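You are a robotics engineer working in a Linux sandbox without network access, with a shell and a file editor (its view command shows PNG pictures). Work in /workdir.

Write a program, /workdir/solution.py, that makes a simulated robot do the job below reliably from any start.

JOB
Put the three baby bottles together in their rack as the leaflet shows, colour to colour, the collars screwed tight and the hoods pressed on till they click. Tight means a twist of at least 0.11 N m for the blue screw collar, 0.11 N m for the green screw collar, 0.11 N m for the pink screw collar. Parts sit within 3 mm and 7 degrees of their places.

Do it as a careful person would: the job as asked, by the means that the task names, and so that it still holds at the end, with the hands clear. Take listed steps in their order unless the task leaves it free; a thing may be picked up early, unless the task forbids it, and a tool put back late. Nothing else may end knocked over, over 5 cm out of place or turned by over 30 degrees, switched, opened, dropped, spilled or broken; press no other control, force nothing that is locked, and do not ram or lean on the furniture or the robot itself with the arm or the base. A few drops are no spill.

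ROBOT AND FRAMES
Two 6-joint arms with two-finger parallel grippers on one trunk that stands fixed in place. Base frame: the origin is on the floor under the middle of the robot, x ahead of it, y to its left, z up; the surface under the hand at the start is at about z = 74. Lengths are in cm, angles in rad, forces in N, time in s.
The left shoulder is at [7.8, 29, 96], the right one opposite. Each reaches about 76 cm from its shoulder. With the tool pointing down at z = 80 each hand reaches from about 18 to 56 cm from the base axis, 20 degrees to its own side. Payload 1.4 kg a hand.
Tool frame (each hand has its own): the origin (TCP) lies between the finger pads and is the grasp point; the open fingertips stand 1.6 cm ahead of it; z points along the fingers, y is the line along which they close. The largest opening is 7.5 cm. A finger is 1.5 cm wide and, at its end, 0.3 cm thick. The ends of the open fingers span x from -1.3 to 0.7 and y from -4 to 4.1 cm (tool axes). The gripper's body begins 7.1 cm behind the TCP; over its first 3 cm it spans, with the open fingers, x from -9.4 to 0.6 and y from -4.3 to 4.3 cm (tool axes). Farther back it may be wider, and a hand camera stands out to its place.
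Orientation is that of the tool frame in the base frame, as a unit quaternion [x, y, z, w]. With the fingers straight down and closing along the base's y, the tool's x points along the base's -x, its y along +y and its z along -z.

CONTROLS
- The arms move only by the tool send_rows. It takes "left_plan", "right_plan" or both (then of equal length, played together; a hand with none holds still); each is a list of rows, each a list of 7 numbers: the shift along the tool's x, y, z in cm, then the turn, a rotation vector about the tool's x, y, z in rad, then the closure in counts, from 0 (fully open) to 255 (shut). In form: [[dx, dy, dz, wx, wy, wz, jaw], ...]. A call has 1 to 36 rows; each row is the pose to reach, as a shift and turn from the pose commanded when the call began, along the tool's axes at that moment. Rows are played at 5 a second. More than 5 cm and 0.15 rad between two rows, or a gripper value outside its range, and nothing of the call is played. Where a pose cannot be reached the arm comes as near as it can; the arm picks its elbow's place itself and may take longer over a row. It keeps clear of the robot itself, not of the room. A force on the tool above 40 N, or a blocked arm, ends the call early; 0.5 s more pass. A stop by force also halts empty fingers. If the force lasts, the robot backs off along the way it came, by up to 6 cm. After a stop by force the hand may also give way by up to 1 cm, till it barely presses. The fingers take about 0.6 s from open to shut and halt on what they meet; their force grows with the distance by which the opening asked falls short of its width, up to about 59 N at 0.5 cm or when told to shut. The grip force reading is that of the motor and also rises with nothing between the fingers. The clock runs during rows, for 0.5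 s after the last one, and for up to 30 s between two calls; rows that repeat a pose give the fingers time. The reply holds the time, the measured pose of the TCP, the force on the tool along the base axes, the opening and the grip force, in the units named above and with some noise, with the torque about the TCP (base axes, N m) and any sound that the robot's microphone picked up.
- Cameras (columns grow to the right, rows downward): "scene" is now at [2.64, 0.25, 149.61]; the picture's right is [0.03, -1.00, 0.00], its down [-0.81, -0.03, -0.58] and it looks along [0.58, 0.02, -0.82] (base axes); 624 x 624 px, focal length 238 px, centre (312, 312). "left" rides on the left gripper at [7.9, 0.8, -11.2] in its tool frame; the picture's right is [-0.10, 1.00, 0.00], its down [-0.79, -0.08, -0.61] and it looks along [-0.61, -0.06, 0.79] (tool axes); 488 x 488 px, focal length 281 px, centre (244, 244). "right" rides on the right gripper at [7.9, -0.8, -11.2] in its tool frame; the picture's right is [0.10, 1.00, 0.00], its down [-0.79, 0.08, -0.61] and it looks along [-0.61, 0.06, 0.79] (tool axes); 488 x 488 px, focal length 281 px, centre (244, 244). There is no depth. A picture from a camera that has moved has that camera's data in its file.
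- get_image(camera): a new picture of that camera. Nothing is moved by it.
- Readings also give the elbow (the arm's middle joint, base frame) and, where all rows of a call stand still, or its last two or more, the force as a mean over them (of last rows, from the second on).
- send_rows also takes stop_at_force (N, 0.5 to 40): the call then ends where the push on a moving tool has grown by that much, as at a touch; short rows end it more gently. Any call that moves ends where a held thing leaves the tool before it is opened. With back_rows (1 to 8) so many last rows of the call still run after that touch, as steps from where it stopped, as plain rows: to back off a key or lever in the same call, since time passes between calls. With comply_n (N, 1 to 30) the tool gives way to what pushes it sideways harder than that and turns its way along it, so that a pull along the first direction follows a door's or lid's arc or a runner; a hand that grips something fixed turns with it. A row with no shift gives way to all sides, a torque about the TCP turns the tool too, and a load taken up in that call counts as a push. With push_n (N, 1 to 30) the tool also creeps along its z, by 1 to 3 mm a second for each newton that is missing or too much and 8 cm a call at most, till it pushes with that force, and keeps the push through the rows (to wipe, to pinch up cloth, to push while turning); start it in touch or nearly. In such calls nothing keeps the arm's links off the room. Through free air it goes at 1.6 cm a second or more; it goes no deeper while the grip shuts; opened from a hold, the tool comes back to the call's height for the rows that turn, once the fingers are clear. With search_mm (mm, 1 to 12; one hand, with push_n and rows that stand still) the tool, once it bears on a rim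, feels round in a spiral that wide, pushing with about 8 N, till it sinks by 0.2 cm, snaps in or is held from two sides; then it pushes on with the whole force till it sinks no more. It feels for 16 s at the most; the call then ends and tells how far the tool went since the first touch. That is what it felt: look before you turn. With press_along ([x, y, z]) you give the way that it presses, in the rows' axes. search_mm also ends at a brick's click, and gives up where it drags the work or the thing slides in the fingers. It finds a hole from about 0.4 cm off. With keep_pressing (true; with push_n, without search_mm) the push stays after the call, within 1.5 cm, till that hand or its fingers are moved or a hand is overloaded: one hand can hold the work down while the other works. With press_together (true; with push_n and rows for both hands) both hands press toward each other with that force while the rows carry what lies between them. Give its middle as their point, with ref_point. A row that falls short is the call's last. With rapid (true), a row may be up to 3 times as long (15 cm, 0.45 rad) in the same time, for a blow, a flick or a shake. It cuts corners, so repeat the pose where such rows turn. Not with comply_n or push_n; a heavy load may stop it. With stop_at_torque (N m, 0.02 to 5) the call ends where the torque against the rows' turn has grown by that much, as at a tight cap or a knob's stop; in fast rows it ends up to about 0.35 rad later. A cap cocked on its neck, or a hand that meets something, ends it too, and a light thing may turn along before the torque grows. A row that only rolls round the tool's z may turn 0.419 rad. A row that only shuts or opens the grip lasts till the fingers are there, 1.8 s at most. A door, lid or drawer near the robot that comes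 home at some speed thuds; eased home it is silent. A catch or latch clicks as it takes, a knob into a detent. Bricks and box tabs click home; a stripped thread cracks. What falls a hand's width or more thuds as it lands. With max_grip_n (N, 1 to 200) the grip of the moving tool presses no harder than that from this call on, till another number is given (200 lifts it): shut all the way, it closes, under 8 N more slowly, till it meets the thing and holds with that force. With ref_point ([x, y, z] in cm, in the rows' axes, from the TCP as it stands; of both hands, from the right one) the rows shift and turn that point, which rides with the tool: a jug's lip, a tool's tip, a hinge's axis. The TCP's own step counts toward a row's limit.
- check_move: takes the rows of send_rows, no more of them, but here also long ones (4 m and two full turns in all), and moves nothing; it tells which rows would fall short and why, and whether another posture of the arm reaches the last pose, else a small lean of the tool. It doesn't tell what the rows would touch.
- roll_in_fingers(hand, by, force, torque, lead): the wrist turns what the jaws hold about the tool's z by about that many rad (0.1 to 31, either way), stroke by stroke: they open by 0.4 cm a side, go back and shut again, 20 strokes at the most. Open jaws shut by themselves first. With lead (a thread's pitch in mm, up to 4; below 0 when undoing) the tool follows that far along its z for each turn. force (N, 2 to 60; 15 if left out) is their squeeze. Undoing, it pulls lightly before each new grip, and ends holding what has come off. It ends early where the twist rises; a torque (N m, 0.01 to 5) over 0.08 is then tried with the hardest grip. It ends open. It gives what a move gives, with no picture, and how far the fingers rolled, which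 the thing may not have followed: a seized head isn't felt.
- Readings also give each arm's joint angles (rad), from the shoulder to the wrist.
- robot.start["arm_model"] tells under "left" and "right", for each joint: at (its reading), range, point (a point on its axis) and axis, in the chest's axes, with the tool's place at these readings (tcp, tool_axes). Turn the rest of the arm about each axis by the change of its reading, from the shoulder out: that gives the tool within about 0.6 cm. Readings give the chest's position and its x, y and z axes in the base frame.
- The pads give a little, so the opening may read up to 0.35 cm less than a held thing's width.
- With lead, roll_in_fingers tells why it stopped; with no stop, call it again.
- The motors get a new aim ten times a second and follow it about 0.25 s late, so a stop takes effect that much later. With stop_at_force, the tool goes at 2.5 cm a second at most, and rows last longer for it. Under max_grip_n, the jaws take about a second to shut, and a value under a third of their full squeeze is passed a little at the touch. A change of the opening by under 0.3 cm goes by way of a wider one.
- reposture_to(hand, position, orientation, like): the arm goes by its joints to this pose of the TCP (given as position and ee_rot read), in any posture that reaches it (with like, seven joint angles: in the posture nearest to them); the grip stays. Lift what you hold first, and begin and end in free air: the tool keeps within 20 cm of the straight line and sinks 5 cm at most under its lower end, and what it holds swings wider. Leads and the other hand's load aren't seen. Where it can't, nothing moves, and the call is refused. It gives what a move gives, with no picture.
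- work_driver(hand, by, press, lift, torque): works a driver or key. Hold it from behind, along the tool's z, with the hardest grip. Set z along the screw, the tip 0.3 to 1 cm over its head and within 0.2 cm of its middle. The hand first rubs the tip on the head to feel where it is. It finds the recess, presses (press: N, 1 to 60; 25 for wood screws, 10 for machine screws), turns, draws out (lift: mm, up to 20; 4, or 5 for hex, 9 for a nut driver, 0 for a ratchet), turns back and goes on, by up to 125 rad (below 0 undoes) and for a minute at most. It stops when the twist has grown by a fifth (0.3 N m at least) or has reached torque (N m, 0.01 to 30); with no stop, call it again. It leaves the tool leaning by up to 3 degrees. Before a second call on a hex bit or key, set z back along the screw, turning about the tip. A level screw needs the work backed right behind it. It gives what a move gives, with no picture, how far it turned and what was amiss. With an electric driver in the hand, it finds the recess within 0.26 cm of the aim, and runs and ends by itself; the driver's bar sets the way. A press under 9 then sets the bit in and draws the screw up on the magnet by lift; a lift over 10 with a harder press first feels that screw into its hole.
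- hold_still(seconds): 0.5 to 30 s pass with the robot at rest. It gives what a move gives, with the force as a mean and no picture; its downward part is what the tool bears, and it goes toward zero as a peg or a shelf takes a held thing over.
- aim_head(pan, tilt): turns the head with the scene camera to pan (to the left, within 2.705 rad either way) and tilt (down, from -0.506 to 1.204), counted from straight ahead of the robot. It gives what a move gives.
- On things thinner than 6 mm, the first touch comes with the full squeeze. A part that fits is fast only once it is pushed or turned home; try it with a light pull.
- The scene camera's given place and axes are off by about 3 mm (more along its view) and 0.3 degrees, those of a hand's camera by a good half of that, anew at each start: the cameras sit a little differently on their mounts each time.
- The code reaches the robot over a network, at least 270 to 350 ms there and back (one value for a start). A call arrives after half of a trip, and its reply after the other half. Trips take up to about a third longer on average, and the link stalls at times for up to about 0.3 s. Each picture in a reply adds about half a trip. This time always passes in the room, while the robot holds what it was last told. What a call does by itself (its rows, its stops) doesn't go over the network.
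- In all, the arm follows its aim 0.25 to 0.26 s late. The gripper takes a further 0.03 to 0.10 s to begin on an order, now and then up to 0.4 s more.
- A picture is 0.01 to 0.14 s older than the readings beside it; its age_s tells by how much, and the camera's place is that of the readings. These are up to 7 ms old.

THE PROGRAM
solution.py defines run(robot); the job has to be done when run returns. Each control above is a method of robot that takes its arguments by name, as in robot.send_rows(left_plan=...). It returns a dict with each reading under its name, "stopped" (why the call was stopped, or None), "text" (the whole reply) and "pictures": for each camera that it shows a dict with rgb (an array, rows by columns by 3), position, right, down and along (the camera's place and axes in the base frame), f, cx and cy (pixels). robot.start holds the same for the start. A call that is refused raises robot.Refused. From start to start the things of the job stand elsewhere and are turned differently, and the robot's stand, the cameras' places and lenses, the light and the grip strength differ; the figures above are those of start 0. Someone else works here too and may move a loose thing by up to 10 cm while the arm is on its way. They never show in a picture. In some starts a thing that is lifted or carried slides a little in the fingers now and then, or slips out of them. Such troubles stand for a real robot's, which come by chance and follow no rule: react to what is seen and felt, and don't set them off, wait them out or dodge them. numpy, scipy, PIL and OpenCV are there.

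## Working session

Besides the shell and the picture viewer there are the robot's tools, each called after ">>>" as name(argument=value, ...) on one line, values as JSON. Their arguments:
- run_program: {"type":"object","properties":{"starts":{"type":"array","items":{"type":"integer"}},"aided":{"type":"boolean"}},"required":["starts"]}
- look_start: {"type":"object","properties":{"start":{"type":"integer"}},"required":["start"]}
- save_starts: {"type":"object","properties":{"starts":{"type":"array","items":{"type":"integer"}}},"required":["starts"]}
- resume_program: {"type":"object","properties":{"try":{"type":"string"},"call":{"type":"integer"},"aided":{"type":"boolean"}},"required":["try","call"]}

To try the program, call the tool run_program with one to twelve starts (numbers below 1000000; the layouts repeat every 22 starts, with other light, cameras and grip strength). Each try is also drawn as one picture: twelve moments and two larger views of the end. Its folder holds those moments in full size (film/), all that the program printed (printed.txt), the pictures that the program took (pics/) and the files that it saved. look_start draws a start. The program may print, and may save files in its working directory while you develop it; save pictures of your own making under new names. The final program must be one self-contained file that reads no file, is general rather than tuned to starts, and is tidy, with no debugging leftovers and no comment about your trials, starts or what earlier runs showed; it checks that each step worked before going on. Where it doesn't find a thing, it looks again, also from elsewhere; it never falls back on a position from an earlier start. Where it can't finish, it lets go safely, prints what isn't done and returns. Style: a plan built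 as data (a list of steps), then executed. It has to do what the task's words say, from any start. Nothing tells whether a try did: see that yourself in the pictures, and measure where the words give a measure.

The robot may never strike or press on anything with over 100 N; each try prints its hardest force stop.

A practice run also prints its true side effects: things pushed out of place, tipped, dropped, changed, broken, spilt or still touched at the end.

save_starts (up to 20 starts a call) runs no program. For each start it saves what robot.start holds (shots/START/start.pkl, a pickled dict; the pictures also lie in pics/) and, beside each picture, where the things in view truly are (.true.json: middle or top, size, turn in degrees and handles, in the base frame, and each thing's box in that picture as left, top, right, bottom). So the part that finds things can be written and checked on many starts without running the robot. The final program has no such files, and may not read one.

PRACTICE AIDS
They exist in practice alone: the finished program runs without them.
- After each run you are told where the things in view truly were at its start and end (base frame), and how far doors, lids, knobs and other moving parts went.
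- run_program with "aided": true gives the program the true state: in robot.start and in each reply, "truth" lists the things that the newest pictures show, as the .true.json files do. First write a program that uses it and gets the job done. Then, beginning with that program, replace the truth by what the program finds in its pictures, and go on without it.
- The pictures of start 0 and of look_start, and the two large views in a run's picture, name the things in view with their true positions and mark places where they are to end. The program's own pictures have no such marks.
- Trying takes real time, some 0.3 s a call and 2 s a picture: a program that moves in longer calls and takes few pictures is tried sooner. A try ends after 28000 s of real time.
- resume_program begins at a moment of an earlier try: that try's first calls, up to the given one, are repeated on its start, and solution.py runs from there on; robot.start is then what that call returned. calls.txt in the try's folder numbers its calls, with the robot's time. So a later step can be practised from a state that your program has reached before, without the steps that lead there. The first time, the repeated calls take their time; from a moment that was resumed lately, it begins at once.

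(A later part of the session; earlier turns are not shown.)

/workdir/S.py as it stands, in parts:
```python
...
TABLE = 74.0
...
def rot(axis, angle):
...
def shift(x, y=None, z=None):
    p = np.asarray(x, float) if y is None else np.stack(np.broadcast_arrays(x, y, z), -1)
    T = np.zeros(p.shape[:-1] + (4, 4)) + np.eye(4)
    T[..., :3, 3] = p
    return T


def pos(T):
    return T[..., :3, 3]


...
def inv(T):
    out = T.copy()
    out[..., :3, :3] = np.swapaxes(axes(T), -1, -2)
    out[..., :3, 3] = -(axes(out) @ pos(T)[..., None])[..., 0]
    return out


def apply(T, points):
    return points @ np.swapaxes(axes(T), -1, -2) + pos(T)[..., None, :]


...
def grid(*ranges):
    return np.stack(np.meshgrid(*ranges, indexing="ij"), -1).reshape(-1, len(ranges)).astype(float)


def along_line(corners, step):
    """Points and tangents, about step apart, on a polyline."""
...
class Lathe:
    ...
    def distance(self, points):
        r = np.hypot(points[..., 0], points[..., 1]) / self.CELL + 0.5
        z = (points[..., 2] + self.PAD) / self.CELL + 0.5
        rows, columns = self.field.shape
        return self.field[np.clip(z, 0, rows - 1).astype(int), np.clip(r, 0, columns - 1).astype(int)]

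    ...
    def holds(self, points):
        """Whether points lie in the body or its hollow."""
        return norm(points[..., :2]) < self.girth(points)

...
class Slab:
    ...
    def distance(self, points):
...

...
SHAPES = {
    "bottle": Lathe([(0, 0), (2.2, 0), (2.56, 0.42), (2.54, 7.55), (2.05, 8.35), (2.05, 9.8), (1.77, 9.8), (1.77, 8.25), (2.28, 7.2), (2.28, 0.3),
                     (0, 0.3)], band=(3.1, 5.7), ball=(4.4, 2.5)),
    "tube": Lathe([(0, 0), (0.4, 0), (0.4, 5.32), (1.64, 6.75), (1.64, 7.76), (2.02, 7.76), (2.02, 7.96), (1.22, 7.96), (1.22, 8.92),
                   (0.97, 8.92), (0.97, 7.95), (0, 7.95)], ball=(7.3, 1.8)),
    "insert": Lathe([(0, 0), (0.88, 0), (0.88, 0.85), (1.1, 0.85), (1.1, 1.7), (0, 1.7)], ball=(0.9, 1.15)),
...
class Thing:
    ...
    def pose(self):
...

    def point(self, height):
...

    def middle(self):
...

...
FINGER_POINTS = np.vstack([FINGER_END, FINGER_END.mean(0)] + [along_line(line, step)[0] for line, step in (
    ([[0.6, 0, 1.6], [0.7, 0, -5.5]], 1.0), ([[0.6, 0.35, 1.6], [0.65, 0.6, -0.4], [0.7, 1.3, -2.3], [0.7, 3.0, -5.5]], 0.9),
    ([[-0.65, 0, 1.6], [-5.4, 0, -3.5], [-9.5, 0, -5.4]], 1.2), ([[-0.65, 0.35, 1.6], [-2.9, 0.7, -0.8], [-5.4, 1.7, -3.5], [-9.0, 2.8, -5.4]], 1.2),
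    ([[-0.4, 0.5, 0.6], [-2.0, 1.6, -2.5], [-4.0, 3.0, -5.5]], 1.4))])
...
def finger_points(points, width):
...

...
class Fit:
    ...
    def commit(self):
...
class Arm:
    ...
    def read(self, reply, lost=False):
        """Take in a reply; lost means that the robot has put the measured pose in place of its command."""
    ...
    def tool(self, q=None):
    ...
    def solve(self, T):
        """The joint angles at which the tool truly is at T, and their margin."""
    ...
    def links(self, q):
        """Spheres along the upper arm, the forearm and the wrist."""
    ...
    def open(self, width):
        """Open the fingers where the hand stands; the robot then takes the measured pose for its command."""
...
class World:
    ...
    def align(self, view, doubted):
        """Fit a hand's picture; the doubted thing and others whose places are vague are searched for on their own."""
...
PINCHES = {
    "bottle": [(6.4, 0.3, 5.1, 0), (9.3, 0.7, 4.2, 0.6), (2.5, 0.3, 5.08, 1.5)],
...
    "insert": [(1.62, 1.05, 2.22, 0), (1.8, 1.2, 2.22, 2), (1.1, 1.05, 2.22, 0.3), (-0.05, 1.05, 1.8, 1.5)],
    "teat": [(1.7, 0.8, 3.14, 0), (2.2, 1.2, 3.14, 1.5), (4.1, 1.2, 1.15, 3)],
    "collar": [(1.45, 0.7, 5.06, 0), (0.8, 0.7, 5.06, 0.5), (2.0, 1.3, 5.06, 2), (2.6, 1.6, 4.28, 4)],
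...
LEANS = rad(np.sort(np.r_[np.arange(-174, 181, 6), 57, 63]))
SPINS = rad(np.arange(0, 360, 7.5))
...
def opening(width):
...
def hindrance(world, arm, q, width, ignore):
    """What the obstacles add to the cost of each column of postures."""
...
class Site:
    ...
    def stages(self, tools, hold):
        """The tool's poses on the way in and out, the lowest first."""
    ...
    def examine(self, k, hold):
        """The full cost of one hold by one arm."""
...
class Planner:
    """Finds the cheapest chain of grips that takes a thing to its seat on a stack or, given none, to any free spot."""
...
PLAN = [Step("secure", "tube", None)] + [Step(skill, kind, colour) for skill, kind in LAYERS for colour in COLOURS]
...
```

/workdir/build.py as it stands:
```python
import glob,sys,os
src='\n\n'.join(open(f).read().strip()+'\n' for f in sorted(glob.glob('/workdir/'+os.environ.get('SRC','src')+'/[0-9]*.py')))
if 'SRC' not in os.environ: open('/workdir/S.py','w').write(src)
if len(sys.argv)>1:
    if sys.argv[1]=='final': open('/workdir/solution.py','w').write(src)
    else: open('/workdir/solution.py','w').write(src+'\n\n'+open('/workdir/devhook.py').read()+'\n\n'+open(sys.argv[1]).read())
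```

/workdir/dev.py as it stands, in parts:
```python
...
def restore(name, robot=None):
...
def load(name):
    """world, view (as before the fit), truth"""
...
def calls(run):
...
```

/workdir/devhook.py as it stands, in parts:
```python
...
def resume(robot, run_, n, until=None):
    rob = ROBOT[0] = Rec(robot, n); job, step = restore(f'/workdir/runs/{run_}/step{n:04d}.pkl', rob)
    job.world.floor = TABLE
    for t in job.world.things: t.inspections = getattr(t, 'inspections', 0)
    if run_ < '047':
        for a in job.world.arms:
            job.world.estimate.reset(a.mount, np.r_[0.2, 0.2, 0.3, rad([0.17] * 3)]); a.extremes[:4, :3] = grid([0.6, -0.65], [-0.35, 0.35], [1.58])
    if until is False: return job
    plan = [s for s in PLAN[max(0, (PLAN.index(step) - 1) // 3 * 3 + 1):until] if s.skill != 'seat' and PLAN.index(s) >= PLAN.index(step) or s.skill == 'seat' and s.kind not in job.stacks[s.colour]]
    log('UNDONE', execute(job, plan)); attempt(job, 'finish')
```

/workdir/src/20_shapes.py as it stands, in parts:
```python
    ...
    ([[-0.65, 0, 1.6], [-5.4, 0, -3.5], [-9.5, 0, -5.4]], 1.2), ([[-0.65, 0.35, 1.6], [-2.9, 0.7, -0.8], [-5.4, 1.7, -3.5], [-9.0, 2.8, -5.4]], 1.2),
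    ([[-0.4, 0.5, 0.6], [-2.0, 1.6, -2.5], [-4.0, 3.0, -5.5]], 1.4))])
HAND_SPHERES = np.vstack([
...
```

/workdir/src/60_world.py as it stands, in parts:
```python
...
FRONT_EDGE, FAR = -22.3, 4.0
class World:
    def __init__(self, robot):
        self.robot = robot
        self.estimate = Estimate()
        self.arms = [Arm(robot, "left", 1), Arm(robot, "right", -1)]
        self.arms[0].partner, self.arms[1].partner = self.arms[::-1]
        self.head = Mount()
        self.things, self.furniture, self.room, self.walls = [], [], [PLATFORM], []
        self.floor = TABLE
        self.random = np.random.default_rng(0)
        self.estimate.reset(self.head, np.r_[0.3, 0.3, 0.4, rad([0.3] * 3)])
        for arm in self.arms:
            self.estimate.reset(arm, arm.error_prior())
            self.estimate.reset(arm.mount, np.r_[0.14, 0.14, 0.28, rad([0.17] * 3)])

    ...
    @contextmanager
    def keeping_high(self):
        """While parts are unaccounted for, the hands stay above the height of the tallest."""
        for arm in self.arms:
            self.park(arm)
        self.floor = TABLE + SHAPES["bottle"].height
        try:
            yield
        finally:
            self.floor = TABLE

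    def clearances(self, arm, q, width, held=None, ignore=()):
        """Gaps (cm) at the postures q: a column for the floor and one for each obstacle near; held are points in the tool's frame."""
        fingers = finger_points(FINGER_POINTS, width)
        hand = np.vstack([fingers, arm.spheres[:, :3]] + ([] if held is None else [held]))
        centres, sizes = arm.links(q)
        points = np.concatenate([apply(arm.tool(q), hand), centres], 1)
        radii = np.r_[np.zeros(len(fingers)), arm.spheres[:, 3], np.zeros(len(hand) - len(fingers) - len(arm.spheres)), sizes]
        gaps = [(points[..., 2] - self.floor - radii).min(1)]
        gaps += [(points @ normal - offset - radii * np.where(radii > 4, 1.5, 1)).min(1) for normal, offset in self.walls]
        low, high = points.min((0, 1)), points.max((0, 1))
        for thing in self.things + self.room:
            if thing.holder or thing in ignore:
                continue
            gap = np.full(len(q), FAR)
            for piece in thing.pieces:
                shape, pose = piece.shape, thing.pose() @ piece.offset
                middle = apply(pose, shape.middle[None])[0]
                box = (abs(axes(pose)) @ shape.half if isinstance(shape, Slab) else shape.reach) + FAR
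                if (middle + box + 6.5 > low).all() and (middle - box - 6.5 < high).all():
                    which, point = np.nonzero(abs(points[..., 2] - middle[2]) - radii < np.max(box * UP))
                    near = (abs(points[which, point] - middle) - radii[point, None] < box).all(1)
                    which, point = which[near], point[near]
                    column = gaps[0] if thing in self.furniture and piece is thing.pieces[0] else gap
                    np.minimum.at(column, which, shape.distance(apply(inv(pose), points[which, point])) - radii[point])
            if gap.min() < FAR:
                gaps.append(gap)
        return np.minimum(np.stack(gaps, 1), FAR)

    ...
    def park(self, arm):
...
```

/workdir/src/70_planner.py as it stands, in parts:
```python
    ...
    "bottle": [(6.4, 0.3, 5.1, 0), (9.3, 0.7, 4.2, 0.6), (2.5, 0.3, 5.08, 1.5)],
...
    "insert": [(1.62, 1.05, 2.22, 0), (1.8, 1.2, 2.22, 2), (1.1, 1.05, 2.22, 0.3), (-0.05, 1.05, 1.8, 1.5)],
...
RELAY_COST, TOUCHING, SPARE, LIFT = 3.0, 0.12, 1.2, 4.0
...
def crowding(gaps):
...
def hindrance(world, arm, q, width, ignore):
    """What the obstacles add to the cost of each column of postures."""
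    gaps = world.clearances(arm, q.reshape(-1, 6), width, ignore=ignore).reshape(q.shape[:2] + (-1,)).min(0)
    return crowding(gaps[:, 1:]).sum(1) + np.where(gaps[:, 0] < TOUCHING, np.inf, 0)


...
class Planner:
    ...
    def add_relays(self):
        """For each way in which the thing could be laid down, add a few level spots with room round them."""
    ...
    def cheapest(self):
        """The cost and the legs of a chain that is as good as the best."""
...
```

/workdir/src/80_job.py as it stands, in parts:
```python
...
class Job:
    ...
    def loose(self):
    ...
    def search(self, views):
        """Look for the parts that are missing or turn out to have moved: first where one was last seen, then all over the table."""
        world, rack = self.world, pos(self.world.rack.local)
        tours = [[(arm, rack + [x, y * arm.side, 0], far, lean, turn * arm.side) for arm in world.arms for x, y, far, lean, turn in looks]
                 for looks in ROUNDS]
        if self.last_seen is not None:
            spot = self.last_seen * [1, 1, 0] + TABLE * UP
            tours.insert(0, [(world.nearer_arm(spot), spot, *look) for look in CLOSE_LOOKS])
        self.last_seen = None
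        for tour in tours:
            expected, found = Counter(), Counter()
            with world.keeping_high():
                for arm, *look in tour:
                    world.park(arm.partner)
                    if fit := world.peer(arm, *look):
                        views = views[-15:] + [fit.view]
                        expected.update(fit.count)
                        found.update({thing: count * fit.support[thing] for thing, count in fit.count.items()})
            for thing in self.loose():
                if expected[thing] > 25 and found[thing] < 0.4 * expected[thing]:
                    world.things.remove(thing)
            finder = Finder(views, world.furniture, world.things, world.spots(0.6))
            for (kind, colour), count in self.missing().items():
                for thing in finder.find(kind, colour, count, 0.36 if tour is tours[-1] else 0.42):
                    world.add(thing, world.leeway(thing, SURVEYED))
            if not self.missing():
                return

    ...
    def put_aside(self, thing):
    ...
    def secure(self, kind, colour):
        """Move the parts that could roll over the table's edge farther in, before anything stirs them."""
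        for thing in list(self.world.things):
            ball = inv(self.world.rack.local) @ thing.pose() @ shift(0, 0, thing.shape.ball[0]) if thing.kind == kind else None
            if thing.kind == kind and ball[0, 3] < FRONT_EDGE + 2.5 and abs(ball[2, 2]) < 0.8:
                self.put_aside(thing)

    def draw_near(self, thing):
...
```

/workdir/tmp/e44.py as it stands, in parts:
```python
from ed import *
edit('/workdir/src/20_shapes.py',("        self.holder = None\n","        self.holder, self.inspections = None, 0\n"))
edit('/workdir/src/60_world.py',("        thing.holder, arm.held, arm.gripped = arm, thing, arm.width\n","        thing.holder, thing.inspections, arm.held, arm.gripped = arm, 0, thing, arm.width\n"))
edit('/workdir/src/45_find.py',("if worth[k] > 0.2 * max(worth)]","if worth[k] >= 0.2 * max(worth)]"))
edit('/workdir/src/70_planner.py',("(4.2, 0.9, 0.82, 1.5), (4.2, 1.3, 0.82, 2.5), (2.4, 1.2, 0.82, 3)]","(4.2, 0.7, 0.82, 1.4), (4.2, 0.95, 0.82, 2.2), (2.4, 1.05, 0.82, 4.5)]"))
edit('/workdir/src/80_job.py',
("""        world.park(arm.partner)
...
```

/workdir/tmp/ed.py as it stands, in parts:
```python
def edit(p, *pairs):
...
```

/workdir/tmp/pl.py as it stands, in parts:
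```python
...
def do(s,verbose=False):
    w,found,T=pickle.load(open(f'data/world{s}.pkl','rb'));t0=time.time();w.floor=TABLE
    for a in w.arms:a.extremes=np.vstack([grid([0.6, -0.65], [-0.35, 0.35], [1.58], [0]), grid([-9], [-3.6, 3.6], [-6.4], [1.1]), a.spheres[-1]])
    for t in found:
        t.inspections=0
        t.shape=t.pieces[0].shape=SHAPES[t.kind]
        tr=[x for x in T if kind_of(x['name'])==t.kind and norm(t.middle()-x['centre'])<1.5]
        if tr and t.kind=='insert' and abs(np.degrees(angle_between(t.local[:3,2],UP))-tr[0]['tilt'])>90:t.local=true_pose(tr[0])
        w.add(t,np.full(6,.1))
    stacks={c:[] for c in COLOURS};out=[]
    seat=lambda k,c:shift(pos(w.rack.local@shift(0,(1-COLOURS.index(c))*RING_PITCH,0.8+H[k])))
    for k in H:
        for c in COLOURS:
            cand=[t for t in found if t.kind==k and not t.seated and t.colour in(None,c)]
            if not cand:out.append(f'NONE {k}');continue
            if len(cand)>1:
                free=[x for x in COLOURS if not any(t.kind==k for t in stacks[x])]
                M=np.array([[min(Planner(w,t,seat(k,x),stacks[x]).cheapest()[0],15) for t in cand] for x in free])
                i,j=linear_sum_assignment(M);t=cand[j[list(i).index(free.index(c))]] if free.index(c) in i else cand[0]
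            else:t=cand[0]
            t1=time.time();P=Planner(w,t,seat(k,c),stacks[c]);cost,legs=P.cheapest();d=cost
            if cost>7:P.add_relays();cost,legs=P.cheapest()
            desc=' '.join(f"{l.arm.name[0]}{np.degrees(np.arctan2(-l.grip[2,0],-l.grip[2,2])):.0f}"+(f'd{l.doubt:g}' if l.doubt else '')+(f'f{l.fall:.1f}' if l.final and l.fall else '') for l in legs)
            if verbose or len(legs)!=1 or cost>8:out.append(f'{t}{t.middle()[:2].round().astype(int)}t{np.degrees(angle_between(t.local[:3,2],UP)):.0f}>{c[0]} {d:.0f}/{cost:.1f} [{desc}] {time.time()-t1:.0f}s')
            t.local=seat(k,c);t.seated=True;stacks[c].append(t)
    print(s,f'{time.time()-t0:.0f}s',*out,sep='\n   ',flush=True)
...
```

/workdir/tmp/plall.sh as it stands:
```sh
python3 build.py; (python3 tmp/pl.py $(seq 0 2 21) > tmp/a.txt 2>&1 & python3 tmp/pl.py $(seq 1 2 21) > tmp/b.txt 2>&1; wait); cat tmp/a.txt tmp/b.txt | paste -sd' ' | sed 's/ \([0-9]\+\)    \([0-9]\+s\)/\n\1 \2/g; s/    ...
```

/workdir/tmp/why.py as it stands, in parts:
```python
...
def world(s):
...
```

>>> resume_program(try="047_start94", call=27, aided=true)

```text
start 94: the program ran to its end; ended at 71 s after 18 calls; force stops 0; side effects: bb tube0 is still touched; bb board a is still touched; picture: runs/049_start94/film.png
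truly, at the start (base frame, cm): blue baby bottle middle [28.9, -0.3, 78.9], turned 140.0 degrees; vent tube middle [21.6, 25.0, 75.7], turned 132.0 degrees; vent insert middle [21.2, 35.5, 74.9], turned 146.0 degrees; bottle teat middle [42.8, -33.1, 77.1], turned 59.0 degrees; green baby bottle middle [49.8, 24.7, 79.7], turned 145.0 degrees; vent tube middle [26.1, 42.1, 75.7], turned -172.0 degrees; vent insert middle [34.8, 24.3, 75.7], turned -77.0 degrees; bottle teat middle [42.9, -40.6, 77.1], turned 152.0 degrees; pink baby bottle middle [32.1, 35.4, 79.7], turned 86.0 degrees; vent tube middle [35.4, 9.7, 75.3], turned -13.0 degrees; bottle teat middle [50.9, -8.0, 76.3], turned 89.0 degrees; blue screw collar middle [68.7, -42.2, 75.3], turned -5.0 degrees; blue teat hood middle [57.5, -32.4, 76.4], turned -46.0 degrees; green screw collar middle [30.9, -31.8, 76.1], turned 23.0 degrees; green teat hood middle [52.1, -48.0, 76.4], turned -87.0 degrees; pink screw collar middle [31.2, -10.5, 75.3], turned 105.0 degrees
truly, at the end (base frame, cm): blue baby bottle middle [28.9, -0.3, 78.9], turned 140.0 degrees; vent tube middle [19.4, 25.8, 74.6], turned 32.0 degrees; vent insert middle [21.2, 35.5, 74.9], turned 146.0 degrees; bottle teat middle [42.8, -33.1, 77.1], turned 59.0 degrees; green baby bottle middle [49.8, 24.7, 79.7], turned 145.0 degrees; vent tube middle [25.7, 42.0, 75.7], turned -170.0 degrees; vent insert middle [34.8, 24.3, 75.7], turned -77.0 degrees; bottle teat middle [42.9, -40.6, 77.1], turned 152.0 degrees; pink baby bottle middle [32.1, 35.4, 79.7], turned 86.0 degrees; vent tube middle [35.4, 9.7, 75.3], turned -13.0 degrees; bottle teat middle [50.9, -8.0, 76.3], turned 89.0 degrees; blue screw collar middle [68.7, -42.2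, 75.3], turned -5.0 degrees; blue teat hood middle [57.5, -32.4, 76.4], turned -46.0 degrees; green screw collar middle [30.9, -31.8, 76.1], turned 23.0 degrees; green teat hood middle [52.1, -48.0, 76.4], turned -87.0 degrees; pink screw collar middle [31.2, -10.5, 75.3], turned 105.0 degrees
```

```bash
cd /workdir && d=$(ls -d runs/049*); cut -c1-260 $d/log.txt | tail -n +8 | head -40; python3 - <<'E'
import cv2,numpy as np
a=[cv2.resize(cv2.imread(f'runs/049_start94/c{n}.png')[100:330,150:380],(460,460),interpolation=cv2.INTER_CUBIC) for n in range(1,7)]
cv2.imwrite('tmp/v.jpg',np.vstack([np.hstack(a[:3]),np.hstack(a[3:])]))
E
```

```text
  #31 t=58.1 l 6r at [21.82 24.38 77.48] miss [-0.19 -0.07 -0.14] dq [-1 10 -1  0  5  0] F [-0.4 -2.3  2.8] T [-0.02  0.1   0.12] w 2.62
  #32 LOOK q=0.79 n=370 l dp [-0.04  0.03 -0.13] dw [-0.1 -0.1  0.1] tube:[ 0.05 -0.02  0.01]/0d s0.75n236 ERR [-0.3  -0.22 -0.01] t83/84
c0 2.62 [('vent tube', [21.6, 25.0, 75.7], 84, None), ('vent tube', [26.1, 42.1, 75.7], 84, None)] tcp [21.79 24.41 77.35]
  #34 t=60.8 l 2r at [21.78 24.41 77.26] miss [-0.01 -0.05  0.05] dq [-2 -1 -1  3  1 -1] F [ 0.3 -2.1  2.7] T [-0.04  0.15  0.09] w 2.62
c1 2.62 [('vent tube', [21.6, 25.0, 75.7], 84, None), ('vent tube', [26.1, 42.1, 75.7], 84, None)] tcp [21.78 24.41 77.26]
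  #36 t=62.8 l 2r at [21.77 24.47 77.16] miss [-0.02 -0.05  0.08] dq [-2 -2 -1  4  1 -1] F [-0.2 -1.4  3. ] T [-0.06  0.09  0.1 ] w 2.62
c2 2.62 [('vent tube', [21.6, 25.0, 75.7], 84, None), ('vent tube', [26.1, 42.1, 75.7], 84, None)] tcp [21.77 24.47 77.16]
  #38 t=64.7 l 2r at [21.78 24.49 77.  ] miss [ 0.01 -0.09  0.06] dq [-4  0 -3  5  1 -2] F [ 0.4 -1.9  3.9] T [-0.04  0.08  0.1 ] w 2.62
c3 2.62 [('vent tube', [21.6, 25.0, 75.7], 84, None), ('vent tube', [26.1, 42.1, 75.7], 84, None)] tcp [21.78 24.49 77.  ]
  #40 t=66.7 l 2r at [21.63 24.58 76.81] miss [-0.13 -0.05  0.  ] dq [-3  2  1  3  2  0] F [ 0.1 -1.5  2.2] T [-0.07  0.08  0.12] w 2.62
c4 2.62 [('vent tube', [21.6, 25.0, 75.7], 84, None), ('vent tube', [26.1, 42.1, 75.7], 84, None)] tcp [21.63 24.58 76.81]
  #42 t=68.8 l 2r at [21.66 24.68 76.76] miss [-0.1  -0.    0.08] dq [-1  0 -1  6  1  3] F [ 0.  -1.4  3.6] T [-0.03  0.09  0.09] w 2.62
c5 2.62 [('vent tube', [21.6, 25.0, 75.7], 84, None), ('vent tube', [26.1, 42.1, 75.7], 84, None)] tcp [21.66 24.68 76.76]
  #44 t=70.7 l 2r at [21.46 24.72 76.61] miss [-0.28 -0.02  0.07] dq [-3 -4  7  3  2 -2] F [ 0.7 -1.   3.9] T [-0.04  0.08 -0.06] w 2.62
c6 2.62 [('vent tube', [19.6, 25.8, 74.6], 112, None), ('vent tube', [25.7, 42.0, 75.7], 84, None)] tcp [21.46 24.72 76.61]
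TROUBLE secure tube None stop
attempt:2165 < secure:1854 < put_aside:1844 < pick:1916 < follow:2344
```

View /workdir/tmp/v.jpg

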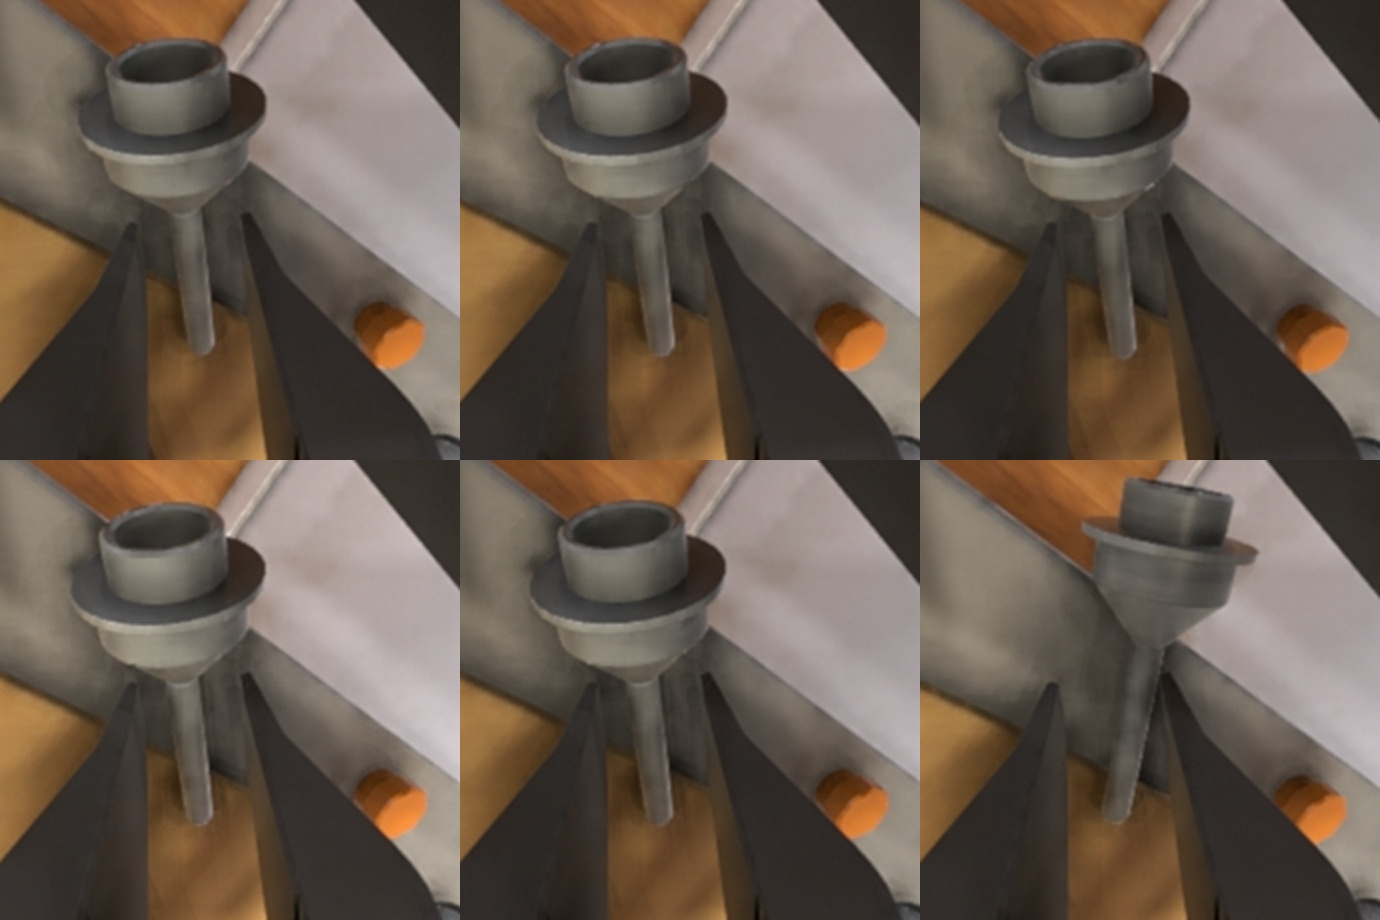

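```bash
cd /workdir && python3 build.py && sed -n 1,40p dev.py | cut -c1-200; cat > tmp/t13.py <<'E'
from dev import *
import S
job,step=restore('/workdir/runs/047_start94/step0027.pkl');w=job.world
t=[t for t in w.things if t.kind=='tube' and t.middle()[0]<24][0]
print(t.middle(),t.local[:3,2],t.point(7.8),t.point(0))
P=Planner(w,t);s=P.sites[0];n=len(LEANS)
for k in (0,1):
  for p in range(len(PINCHES['tube'])):
    c=[(round(float(s.examine(k,h)),1),round(np.degrees(LEANS[h%n]))) for h in range(p*n,p*n+n) if np.isfinite(s.costs[k,h]+P.holds.costs[h])]
    print(k,PINCHES['tube'][p],sorted(c)[:5])
E
cd tmp; python3 t13.py | head -20
```

```text
"""offline helpers"""
import sys; sys.path.insert(0,'/workdir')
import S, pickle, glob, os
from S import *
np.set_printoptions(precision=2, suppress=True, linewidth=200)
def _shared(): return dict(SHAPES, RING=RING, POST=POST, PLATE=PLATE, BOARD=BOARD, LEAFLET=LEAFLET)
def restore(name, robot=None):
    class U(pickle.Unpickler):
        def persistent_load(s, k): return robot if k == 'robot' else _shared()[k]
    return U(open(name, 'rb')).load()
def load(name):
    """world, view (as before the fit), truth"""
    w, arm, p, truth = restore(name)
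    p = dict(p, rgb=cv2.imdecode(p['rgb'], 1)); v = View(p, arm.mount if arm else w.head, arm); v.rgb = p['rgb']
    return w, v, truth
def calls(run):
    out = []
    with open(f'/workdir/runs/{run}/calls.pkl', 'rb') as f:
        while True:
            try: out.append(pickle.load(f))
            except EOFError: return out
def side_view(v, pose, r=3.4, z0=-.5, z1=11.5, k=60):
    """picture resampled on the plane through the thing's axis, facing the camera"""
    eye = apply(inv(pose), v.eye[None])[0]; b = np.arctan2(eye[1], eye[0])
    Z, R = np.meshgrid(np.arange(z1, z0, -1 / k), np.arange(-r, r, 1 / k), indexing='ij')
    d = np.hypot(*eye[:2]); c = abs(R) / d
    a = b + np.sign(R) * np.arccos(c)
    P = np.stack([abs(R) * np.cos(a), abs(R) * np.sin(a), Z], -1)
    px = v.project(apply(pose, P.reshape(-1, 3))).reshape(R.shape + (2,)).astype('f4')
    im = cv2.remap(v.rgb[..., ::-1].copy(), px, None, cv2.INTER_CUBIC)
    for z in range(int(np.ceil(z0)), int(z1) + 1):
        y = int((z1 - z) * k); cv2.line(im, (0, y), (12, y), (0, 255, 255)); cv2.putText(im, str(z), (12, y + 4), 0, .4, (0, 255, 255))
    for x in range(-int(r), int(r) + 1):
        X = int((x + r) * k); cv2.line(im, (X, 0), (X, 12), (0, 255, 255))
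    return im
def kind_of(n): return 'hood' if 'hood' in n else n.split()[-1]
def true_pose(t):
    T = rot(2, rad(t['yaw'])) @ rot(0, rad(t['tilt'])) if t['tilt'] else np.eye(4)
    return shift(t['centre']) @ T @ shift(0, 0, -t['size'][2] / 2)
def survey_dir(s): return glob.glob(f'/workdir/runs/02[23]_start{s}')[0]
[21.06 24.75 75.65] [-0.66 -0.74  0.1 ] [18.84 22.27 75.98] [24.01 28.06 75.21]
0 (7.8, 0.5, 4.02, 0) [(inf, -120), (inf, -114), (inf, -108), (inf, -102), (inf, -96)]
0 (7.8, 1.0, 4.02, 0.6) [(8.2, -96), (inf, -120), (inf, -114), (inf, -108), (inf, -102)]
0 (4.2, 0.7, 0.82, 1.4) [(4.2, -84), (5.1, -78), (5.4, -90), (inf, -120), (inf, -114)]
0 (4.2, 0.95, 0.82, 2.2) [(2.8, -84), (3.3, -78), (3.9, 96), (4.0, -90), (4.0, 102)]
0 (4.2, 1.3, 0.82, 5) [(1.5, -84), (2.2, -78), (2.7, 96), (2.9, -90), (3.0, 102)]
0 (2.4, 1.05, 0.82, 4.5) [(inf, -114), (inf, -108), (inf, -102), (inf, -96), (inf, -90)]
1 (7.8, 0.5, 4.02, 0) [(inf, -78), (inf, -72), (inf, -66), (inf, -60), (inf, -54)]
1 (7.8, 1.0, 4.02, 0.6) [(inf, -78), (inf, -72), (inf, -66), (inf, -60), (inf, -54)]
1 (4.2, 0.7, 0.82, 1.4) [(inf, -72), (inf, -66), (inf, -60), (inf, -54), (inf, -48)]
1 (4.2, 0.95, 0.82, 2.2) [(3.6, -72), (5.2, -78), (inf, -66), (inf, -60), (inf, -54)]
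1 (4.2, 1.3, 0.82, 5) [(2.5, -72), (3.9, -78), (5.1, -66), (inf, -60), (inf, -54)]
1 (2.4, 1.05, 0.82, 4.5) [(inf, -60), (inf, -54), (inf, -48), (inf, -42), (inf, -36)]
```

```bash
cd /workdir && cat > tmp/t14.py <<'E'
from dev import *
w,v,truth=load('/workdir/runs/049_start94/snap/0032.pkl')
fit=w.align(v,None);fit.commit()
arm=w.arms[0]
board=[b for b in w.furniture if b.kind=='board' and b.local[1,3]>0][0]
print(board.local, pos(w.rack.local))
for c in calls('049_start94')[-4:]:
    T=arm.tool(c['q']);P=apply(T,finger_points(FINGER_POINTS,2.62));d=board.distance(P);k=d.argsort()[:3]
    print(c['n'],pos(T),T[:3,2],T[:3,0],d[k],finger_points(FINGER_POINTS,2.62)[k[0]],P[k[0]])
    S_=apply(T,arm.spheres[:,:3]);print('   spheres',min((np.min(t.distance(S_)-arm.spheres[:,3]),str(t)) for t in w.things))
    C,r=arm.links(c['q']);print('   links',min((np.min(t.distance(C)-r),str(t)) for t in w.things))
print(arm.mount.__dict__)
E
cd tmp; python3 t14.py | head -30; grep -n "TOUCH" ../runs/04[456]*/log.txt | cut -c1-200 | head -20
```

```text
[[ 1.   -0.   -0.   38.28]
 [ 0.    1.   -0.   27.88]
 [ 0.    0.    1.   74.  ]
 [ 0.    0.    0.    1.  ]] [41.11 -2.52 74.  ]
38 [21.78 24.49 77.  ] [-0.29  0.25 -0.92] [-0.7  -0.71  0.02] [0.42 0.43 0.65] [-1.02 -1.72  1.2 ] [23.28 24.4  75.22]
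   spheres (np.float64(2.156744384765625), 'pink bottle')
   links (np.float64(0.4500002861022949), 'tube')
40 [21.63 24.58 76.81] [-0.29  0.25 -0.92] [-0.7  -0.71  0.02] [0.27 0.57 0.57] [-1.02 -1.72  1.2 ] [23.12 24.49 75.02]
   spheres (np.float64(2.018760108947754), 'board')
   links (np.float64(0.4500002861022949), 'tube')
42 [21.66 24.68 76.76] [-0.29  0.25 -0.92] [-0.7  -0.71  0.02] [0.22 0.51 0.55] [-1.02 -1.72  1.2 ] [23.15 24.59 74.97]
   spheres (np.float64(1.948760175704956), 'board')
   links (np.float64(0.4500002861022949), 'tube')
44 [21.46 24.72 76.61] [-0.29  0.25 -0.92] [-0.7  -0.72  0.02] [0.33 0.61 0.7 ] [-1.02 -1.72  1.2 ] [22.96 24.64 74.83]
   spheres (np.float64(1.7387598991394042), 'board')
   links (np.float64(0.4500002861022949), 'tube')
{'offset': array([[ 1.  ,  0.  , -0.  , -0.09],
       [-0.  ,  1.  , -0.  , -0.16],
       [ 0.  ,  0.  ,  1.  ,  0.32],
       [ 0.  ,  0.  ,  0.  ,  1.  ]]), 'grey': array([0.1 , 0.18], dtype=float32)}
../runs/046_start65/log.txt:16:TOUCH left 6 [ 0.69  0.5   0.28  0.16  0.01 -0.13 -0.28 -0.39 -0.38 -0.39] mount {'offset': array([[ 1.  , -0.  , -0.  ,  0.06],
../runs/046_start65/log.txt:34:TOUCH left 18 [ 0.5   0.31  0.14 -0.02 -0.1  -0.35 -0.35 -0.34] mount {'offset': array([[ 1.  , -0.  ,  0.  ,  0.06],
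../runs/046_start65/log.txt:49:TOUCH left 30 [ 0.43  0.11 -0.19 -0.25 -0.25] mount {'offset': array([[ 1.  , -0.  ,  0.  ,  0.05],
../runs/046_start65/log.txt:57:TOUCH left 42 the left arm was stopped: out of reach
../runs/046_start65/log.txt:67:TOUCH right 6 [3.33 3.34 3.34] mount {'offset': array([[ 1.  , -0.  ,  0.  , -0.06],
../runs/046_start65/log.txt:81:TOUCH right 18 [0.29 0.12 0.12 0.12] mount {'offset': array([[ 1.  , -0.  ,  0.  , -0.06],
../runs/046_start65/log.txt:95:TOUCH right 30 [0.36 0.12 0.07 0.06] mount {'offset': array([[ 1.  , -0.  ,  0.  , -0.06],
../runs/046_start65/log.txt:109:TOUCH right 42 [0.33 0.05 0.05 0.03] mount {'offset': array([[ 1.  , -0.  ,  0.  , -0.06],
```

```bash
cd /workdir && cat > tmp/t13.py <<'E'
from dev import *
import S
job,step=restore('/workdir/runs/047_start94/step0027.pkl');w=job.world
t=[t for t in w.things if t.kind=='tube' and t.middle()[0]<24][0]
board=[b for b in w.furniture if b.kind=='board' and b.local[1,3]>0][0]
fine=np.vstack([FINGER_POINTS]+[along_line(l,.2)[0] for l in ([[-0.65, 0, 1.6], [-5.4, 0, -3.5]],[[-0.65, 0.35, 1.6], [-2.9, 0.7, -0.8], [-5.4, 1.7, -3.5]])])
S.PINCHES['tube']=[(4.2,0.95,.82,0),(4.55,0.95,.82,0),(4.55,1.1,.82,0),(7.8,1.0,4.02,0),(7.8,1.3,4.02,0),(8.5,1.0,2.44,0),(7.2,1.0,3.28,0)]
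P=Planner(w,t);s=P.sites[0];n=len(LEANS)
for k in (0,1):
  arm=w.arms[k]
  for p in range(len(S.PINCHES['tube'])):
    out=[]
    for h in range(p*n,p*n+n):
        if not np.isfinite(s.costs[k,h]+P.holds.costs[h]):continue
        spins=np.flatnonzero(np.isfinite(s.bounds[k,h]))
        T=s.pose@rot(2,SPINS[spins])@P.holds.poses[h];wd=opening(P.holds.widths[h])
        q=arm.solve(s.stages(T,np.full(len(spins),h)))[0]
        c=s.bounds[k,h,spins]+hindrance(w,arm,q,wd,[t])
        g=board.distance(apply(T,finger_points(fine,wd+.5))).min(1)
        out+=[(round(float(a),1),round(np.degrees(LEANS[h%n])),round(np.degrees(np.arcsin(x[2,1]))),round(float(b),2)) for a,b,x in zip(c,g,T) if np.isfinite(a)]
    print(k,S.PINCHES['tube'][p],sorted(out)[:7])
E
cd tmp; python3 t13.py | head -20
```

```text
0 (4.2, 0.95, 0.82, 0) [(2.8, -84, 22, 0.16), (3.2, -84, 30, 0.07), (3.3, -78, 37, -0.01), (3.9, -78, 30, 0.09), (3.9, 96, -37, 0.32), (4.0, -90, 22, 0.08), (4.0, 102, -30, 0.46)]
0 (4.55, 0.95, 0.82, 0) [(2.5, -84, 30, 0.21), (3.0, -78, 37, 0.13), (3.2, -84, 22, 0.33), (3.7, -90, 22, 0.24), (3.9, -78, 45, -0.01), (4.6, -90, 15, 0.31), (5.0, -90, 30, 0.1)]
0 (4.55, 1.1, 0.82, 0) [(1.9, -84, 30, 0.26), (2.5, -78, 37, 0.21), (2.6, -84, 22, 0.4), (3.1, -90, 22, 0.33), (3.5, -78, 45, 0.08), (3.8, -90, 15, 0.46), (3.9, -90, 30, 0.2)]
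0 (7.8, 1.0, 4.02, 0) [(8.2, -96, 22, 0.35)]
0 (7.8, 1.3, 4.02, 0) [(4.1, -90, 30, 0.49), (5.4, -96, 22, 0.44)]
0 (8.5, 1.0, 2.44, 0) []
0 (7.2, 1.0, 3.28, 0) []
1 (4.2, 0.95, 0.82, 0) [(3.6, -72, 37, 0.09), (4.1, -72, 45, -0.03), (5.2, -78, 45, -0.09), (5.7, -72, 30, 0.18), (6.1, -78, 37, -0.01)]
1 (4.55, 0.95, 0.82, 0) [(3.9, -72, 45, 0.1), (4.0, -72, 37, 0.22), (4.4, -78, 45, -0.01), (4.7, -78, 37, 0.13), (4.8, -72, 52, -0.05)]
1 (4.55, 1.1, 0.82, 0) [(3.4, -72, 37, 0.28), (3.5, -72, 45, 0.12), (4.0, -78, 45, 0.08), (4.3, -78, 37, 0.21), (4.4, -72, 52, -0.03), (6.7, -66, 52, 0.05)]
1 (7.8, 1.0, 4.02, 0) []
1 (7.8, 1.3, 4.02, 0) [(7.8, -84, 30, 0.66)]
1 (8.5, 1.0, 2.44, 0) []
1 (7.2, 1.0, 3.28, 0) []
```

```bash
cd /workdir && python3 - <<'E'
import sys;sys.path.insert(0,'tmp')
from ed import *
edit('src/70_planner.py',('''    "tube": [(7.8, 0.5, 4.02, 0), (7.8, 1.0, 4.02, 0.6), (4.2, 0.7, 0.82, 1.4), (4.2, 0.95, 0.82, 2.2), (4.2, 1.3, 0.82, 5), (2.4, 1.05, 0.82, 4.5)],''',
'''    "tube": [(7.8, 0.5, 4.02, 0), (7.8, 1.0, 4.02, 0.6), (7.8, 1.3, 4.02, 2), (4.2, 0.7, 0.82, 1.4), (4.2, 0.95, 0.82, 2.2), (4.55, 1.1, 0.82, 2.8),
             (4.2, 1.3, 0.82, 5), (2.4, 1.05, 0.82, 4.5)],'''),
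('''np.where(gaps[:, 0] < TOUCHING, np.inf, 0)''','''np.where(gaps[:, 0] < TOUCHING, np.inf, crowding(2 * gaps[:, 0]))'''))
edit('src/20_shapes.py',('''    ([[-0.4, 0.5, 0.6], [-2.0, 1.6, -2.5], [-4.0, 3.0, -5.5]], 1.4))])''','''    ([[-0.4, 0.5, 0.6], [-2.0, 1.6, -2.5], [-4.0, 3.0, -5.5]], 1.4), ([[-0.65, 0, 1.6], [-1.8, 0, 0.4]], 0.4), ([[-0.65, 0.35, 1.6], [-1.8, 0.5, 0.4]], 0.4))])'''))
E
bash tmp/plall.sh 2>&1 | cut -c1-320; cat > tmp/t13.py <<'E'
from dev import *
job,step=restore('/workdir/runs/047_start94/step0027.pkl');w=job.world
t=[t for t in w.things if t.kind=='tube' and t.middle()[0]<24][0]
P=Planner(w,t);P.add_relays();c,legs=P.cheapest();l=legs[0];T=t.pose()@l.grip
print(c,l.arm.name,l.width,l.doubt,T[:3,1],T[:3,2])
E
cd tmp; python3 t13.py
```

```text
0 | 8s | pink hood[ 75 -56]t0>p 13/12.3 [r63d4 r18] 0s
2 7s | green hood[ 79 -35]t0>g 15/14.2 [r60d4 r30] 0s
4 10s | tube[30 25]t85>b 9/5.3 [l-90 l72f0.9] 3s
6 16s | tube[22 25]t85>g inf/9.7 [l-96d2 r72f0.9] 4s
8 7s
10 15s | tube[26 21]t81>g inf/6.6 [l-96d0.6 l72f0.9] 4s
12 11s | blue bottle[72 21]t91>b inf/7.3 [l138d1.5 r63] 2s | tube[69 10]t78>p 10/10.4 [l78d2f0.8] 3s
14 7s
16 7s
18 7s | green hood[ 81 -21]t0>g inf/inf [] 0s
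20 8s | pink bottle[72 38]t90>p inf/7.5 [l138d1.5 r72] 2s
1 6s | NONE tube
3 12s | tube[35 29]t79>b inf/7.5 [l-78d2.2 r72f0.9] 3s
5 10s | tube[66 39]t79>b 13/10.6 [l-72d2.8 r72f0.9] 3s | green hood[ 76 -54]t0>g 14/13.1 [r63d4 r24] 0s
7 15s | green bottle[72 37]t90>g inf/7.6 [l138d1.5 l66] 2s | tube[60 15]t84>g 13/6.0 [l114d0.6 l72f0.9] 3s | insert[63 45]t177>g inf/12.3 [l-132d1.5 l90] 4s | green collar[ 79 -45]t0>g inf/inf [] 1s
9 11s | tube[ 61 -13]t79>p 11/10.2 [r-60d2.8 l72f0.9] 3s
11 13s | blue bottle[67 19]t90>b inf/6.7 [l132 r66] 2s | insert[29 36]t180>p inf/11.8 [l144d1.5 l90] 4s
13 15s | tube[59 14]t86>b inf/5.5 [l120 l72f0.9] 3s | tube[42 29]t79>p 10/8.5 [l-78d2.2 r72f0.9] 3s
15 14s | green bottle[72 28]t90>g inf/7.2 [l138 r66] 2s | tube[53 25]t79>g inf/8.0 [l-78d2.2 l72f0.9] 4s
17 9s | pink bottle[33 42]t91>p inf/5.0 [l96 l60] 2s
19 7s | blue hood[ 79 -39]t0>b 15/13.8 [r63d4 l18] 0s
21 10s | tube[52 20]t79>b 10/10.2 [l-78d2.2 r78f0.9] 3s
7.9342553943036265 left 0.82 2.8 [-0.61  0.61  0.5 ] [-0.36  0.34 -0.87]
```

```bash
cd /workdir && python3 - <<'E'
import sys;sys.path.insert(0,'tmp')
from ed import *
edit('src/70_planner.py',('''np.where(gaps[:, 0] < TOUCHING, np.inf, crowding(2 * gaps[:, 0]))''','''np.where(gaps[:, 0] < TOUCHING, np.inf, 0)'''))
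edit('src/60_world.py',('''        self.floor = TABLE
        self.random''','''        self.floor, self.berth = TABLE, 0
        self.random'''),
('''    def keeping_high(self):
        """While parts are unaccounted for, the hands stay above the height of the tallest."""
        for arm in self.arms:
            self.park(arm)
        self.floor = TABLE + SHAPES["bottle"].height
        try:
            yield
        finally:
            self.floor = TABLE
''','''    def wary(self, height=0, berth=0):
        """For a while, the hands keep this high above the table, and this much farther from everything."""
        for arm in self.arms:
            self.park(arm)
        self.floor, self.berth = TABLE + height, berth
        try:
            yield
        finally:
            self.floor, self.berth = TABLE, 0
'''),
('''np.zeros(len(hand) - len(fingers) - len(arm.spheres)), sizes]''','''np.zeros(len(hand) - len(fingers) - len(arm.spheres)), sizes] + self.berth'''))
edit('src/80_job.py',('''with world.keeping_high():''','''with world.wary(height=SHAPES["bottle"].height):'''),
('''        for thing in list(self.world.things):
            ball = inv(self.world.rack.local) @ thing.pose() @ shift(0, 0, thing.shape.ball[0]) if thing.kind == kind else None
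            if thing.kind == kind and ball[0, 3] < FRONT_EDGE + 2.5 and abs(ball[2, 2]) < 0.8:
                self.put_aside(thing)
''','''        for thing in [thing for thing in self.loose() if thing.kind == kind]:
            ball = inv(self.world.rack.local) @ thing.pose() @ shift(0, 0, thing.shape.ball[0])
            if ball[0, 3] < FRONT_EDGE + 2.5 and abs(ball[2, 2]) < 0.8:
                with self.world.wary(berth=0.25):
                    self.put_aside(thing)
'''))
edit('devhook.py',("    job.world.floor = TABLE\n","    job.world.floor, job.world.berth = TABLE, 0\n"))
s=open('tmp/pl.py').read().replace("w.floor=TABLE","w.floor=TABLE;w.berth=0");open('tmp/pl.py','w').write(s)
E
python3 build.py; cat > tmp/t13.py <<'E'
from dev import *
for r in sorted(glob.glob('/workdir/runs/04[237]_start*')):
  f=sorted(glob.glob(r+'/step*.pkl'))[1]
  job,step=restore(f);w=job.world;w.floor=TABLE
  for a in w.arms:a.extremes[:4, :3] = grid([0.6, -0.65], [-0.35, 0.35], [1.58])
  for t in w.things:
    ball=inv(w.rack.local)@t.pose()@shift(0,0,7.3)
    if t.kind=='tube' and ball[0,3]<FRONT_EDGE+3.5:
      for w.berth in (0,.25,.35):
        P=Planner(w,t);P.add_relays();c,legs=P.cheapest()
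        if not legs:print(r[-11:],'none');continue
        l=legs[0];T=t.pose()@l.grip
        print(r[-11:],round(ball[0,3]-FRONT_EDGE,1),w.berth,round(c,1),l.arm.name,l.width,l.doubt,T[:3,1],T[:3,2],len(legs))
E
cd tmp; python3 t13.py | head -40
```

```text
042_start52 1.1 0 3.8 left 4.02 0.0 [-0.99 -0.01 -0.13] [ 0.13  0.01 -0.99] 1
042_start52 1.1 0.25 3.8 left 4.02 0.0 [-0.99 -0.01 -0.13] [ 0.13  0.01 -0.99] 1
042_start52 1.1 0.35 3.8 left 4.02 0.6 [-0.99 -0.01 -0.13] [ 0.13 -0.1  -0.99] 1
042_start59 2.2 0 3.7 left 4.02 0.0 [-0.92  0.36 -0.13] [ 0.13 -0.03 -0.99] 1
042_start59 2.2 0.25 3.7 left 4.02 0.0 [-0.92  0.36 -0.13] [ 0.13 -0.03 -0.99] 1
042_start59 2.2 0.35 3.9 left 4.02 0.6 [ 0.92 -0.36  0.13] [ 0.16  0.07 -0.98] 1
042_start85 2.4 0 3.3 left 4.02 0.0 [-0.76  0.64 -0.13] [ 0.15 -0.02 -0.99] 1
042_start85 2.4 0.25 3.3 left 4.02 0.0 [-0.76  0.64 -0.13] [ 0.15 -0.02 -0.99] 1
042_start85 2.4 0.35 3.3 left 4.02 0.0 [-0.76  0.64 -0.13] [ 0.15 -0.02 -0.99] 1
043_start48 3.3 0 3.5 left 4.02 0.0 [0.2  0.98 0.  ] [ 0.01 -0.   -1.  ] 1
043_start48 3.3 0.25 3.2 left 4.02 0.0 [0.2  0.98 0.  ] [-0.09  0.02 -1.  ] 1
043_start48 3.3 0.35 3.7 left 4.02 0.6 [0.2  0.98 0.  ] [-0.09  0.02 -1.  ] 1
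043_start72 0.4 0 7.4 left 0.82 2.2 [-0.66  0.65  0.38] [-0.27  0.27 -0.92] 1
043_start72 0.4 0.25 8.1 left 0.82 2.8 [-0.61  0.62  0.5 ] [-0.35  0.35 -0.87] 1
043_start72 0.4 0.35 8.4 left 0.82 2.8 [-0.61  0.62  0.5 ] [-0.35  0.35 -0.87] 1
47_start103 2.1 0 3.8 left 4.02 0.0 [-0.92  0.38 -0.13] [ 0.12 -0.04 -0.99] 1
47_start103 2.1 0.25 3.8 left 4.02 0.0 [-0.92  0.38 -0.13] [ 0.12 -0.04 -0.99] 1
47_start103 2.1 0.35 3.9 left 4.02 0.6 [-0.92  0.38 -0.13] [ 0.12 -0.04 -0.99] 1
047_start94 0.2 0 7.7 left 0.82 2.8 [-0.61  0.61  0.5 ] [-0.36  0.34 -0.87] 1
047_start94 0.2 0.25 8.3 left 0.82 2.8 [-0.61  0.61  0.5 ] [-0.36  0.34 -0.87] 1
047_start94 0.2 0.35 11.4 left 0.82 5.0 [ 0.55 -0.57 -0.61] [-0.57  0.27 -0.77] 1
047_start96 1.0 0 3.7 left 4.02 0.0 [-0.99  0.   -0.13] [ 0.13  0.01 -0.99] 1
047_start96 1.0 0.25 3.7 left 4.02 0.0 [-0.99  0.   -0.13] [ 0.13  0.01 -0.99] 1
047_start96 1.0 0.35 3.8 left 4.02 0.6 [-0.99  0.   -0.13] [ 0.13 -0.1  -0.99] 1
```

```bash
cd /workdir && cat > tmp/x5.py <<'E'
PLAN[:] = PLAN[:2]
E
python3 build.py tmp/x5.py
```

```text
(no output)
```

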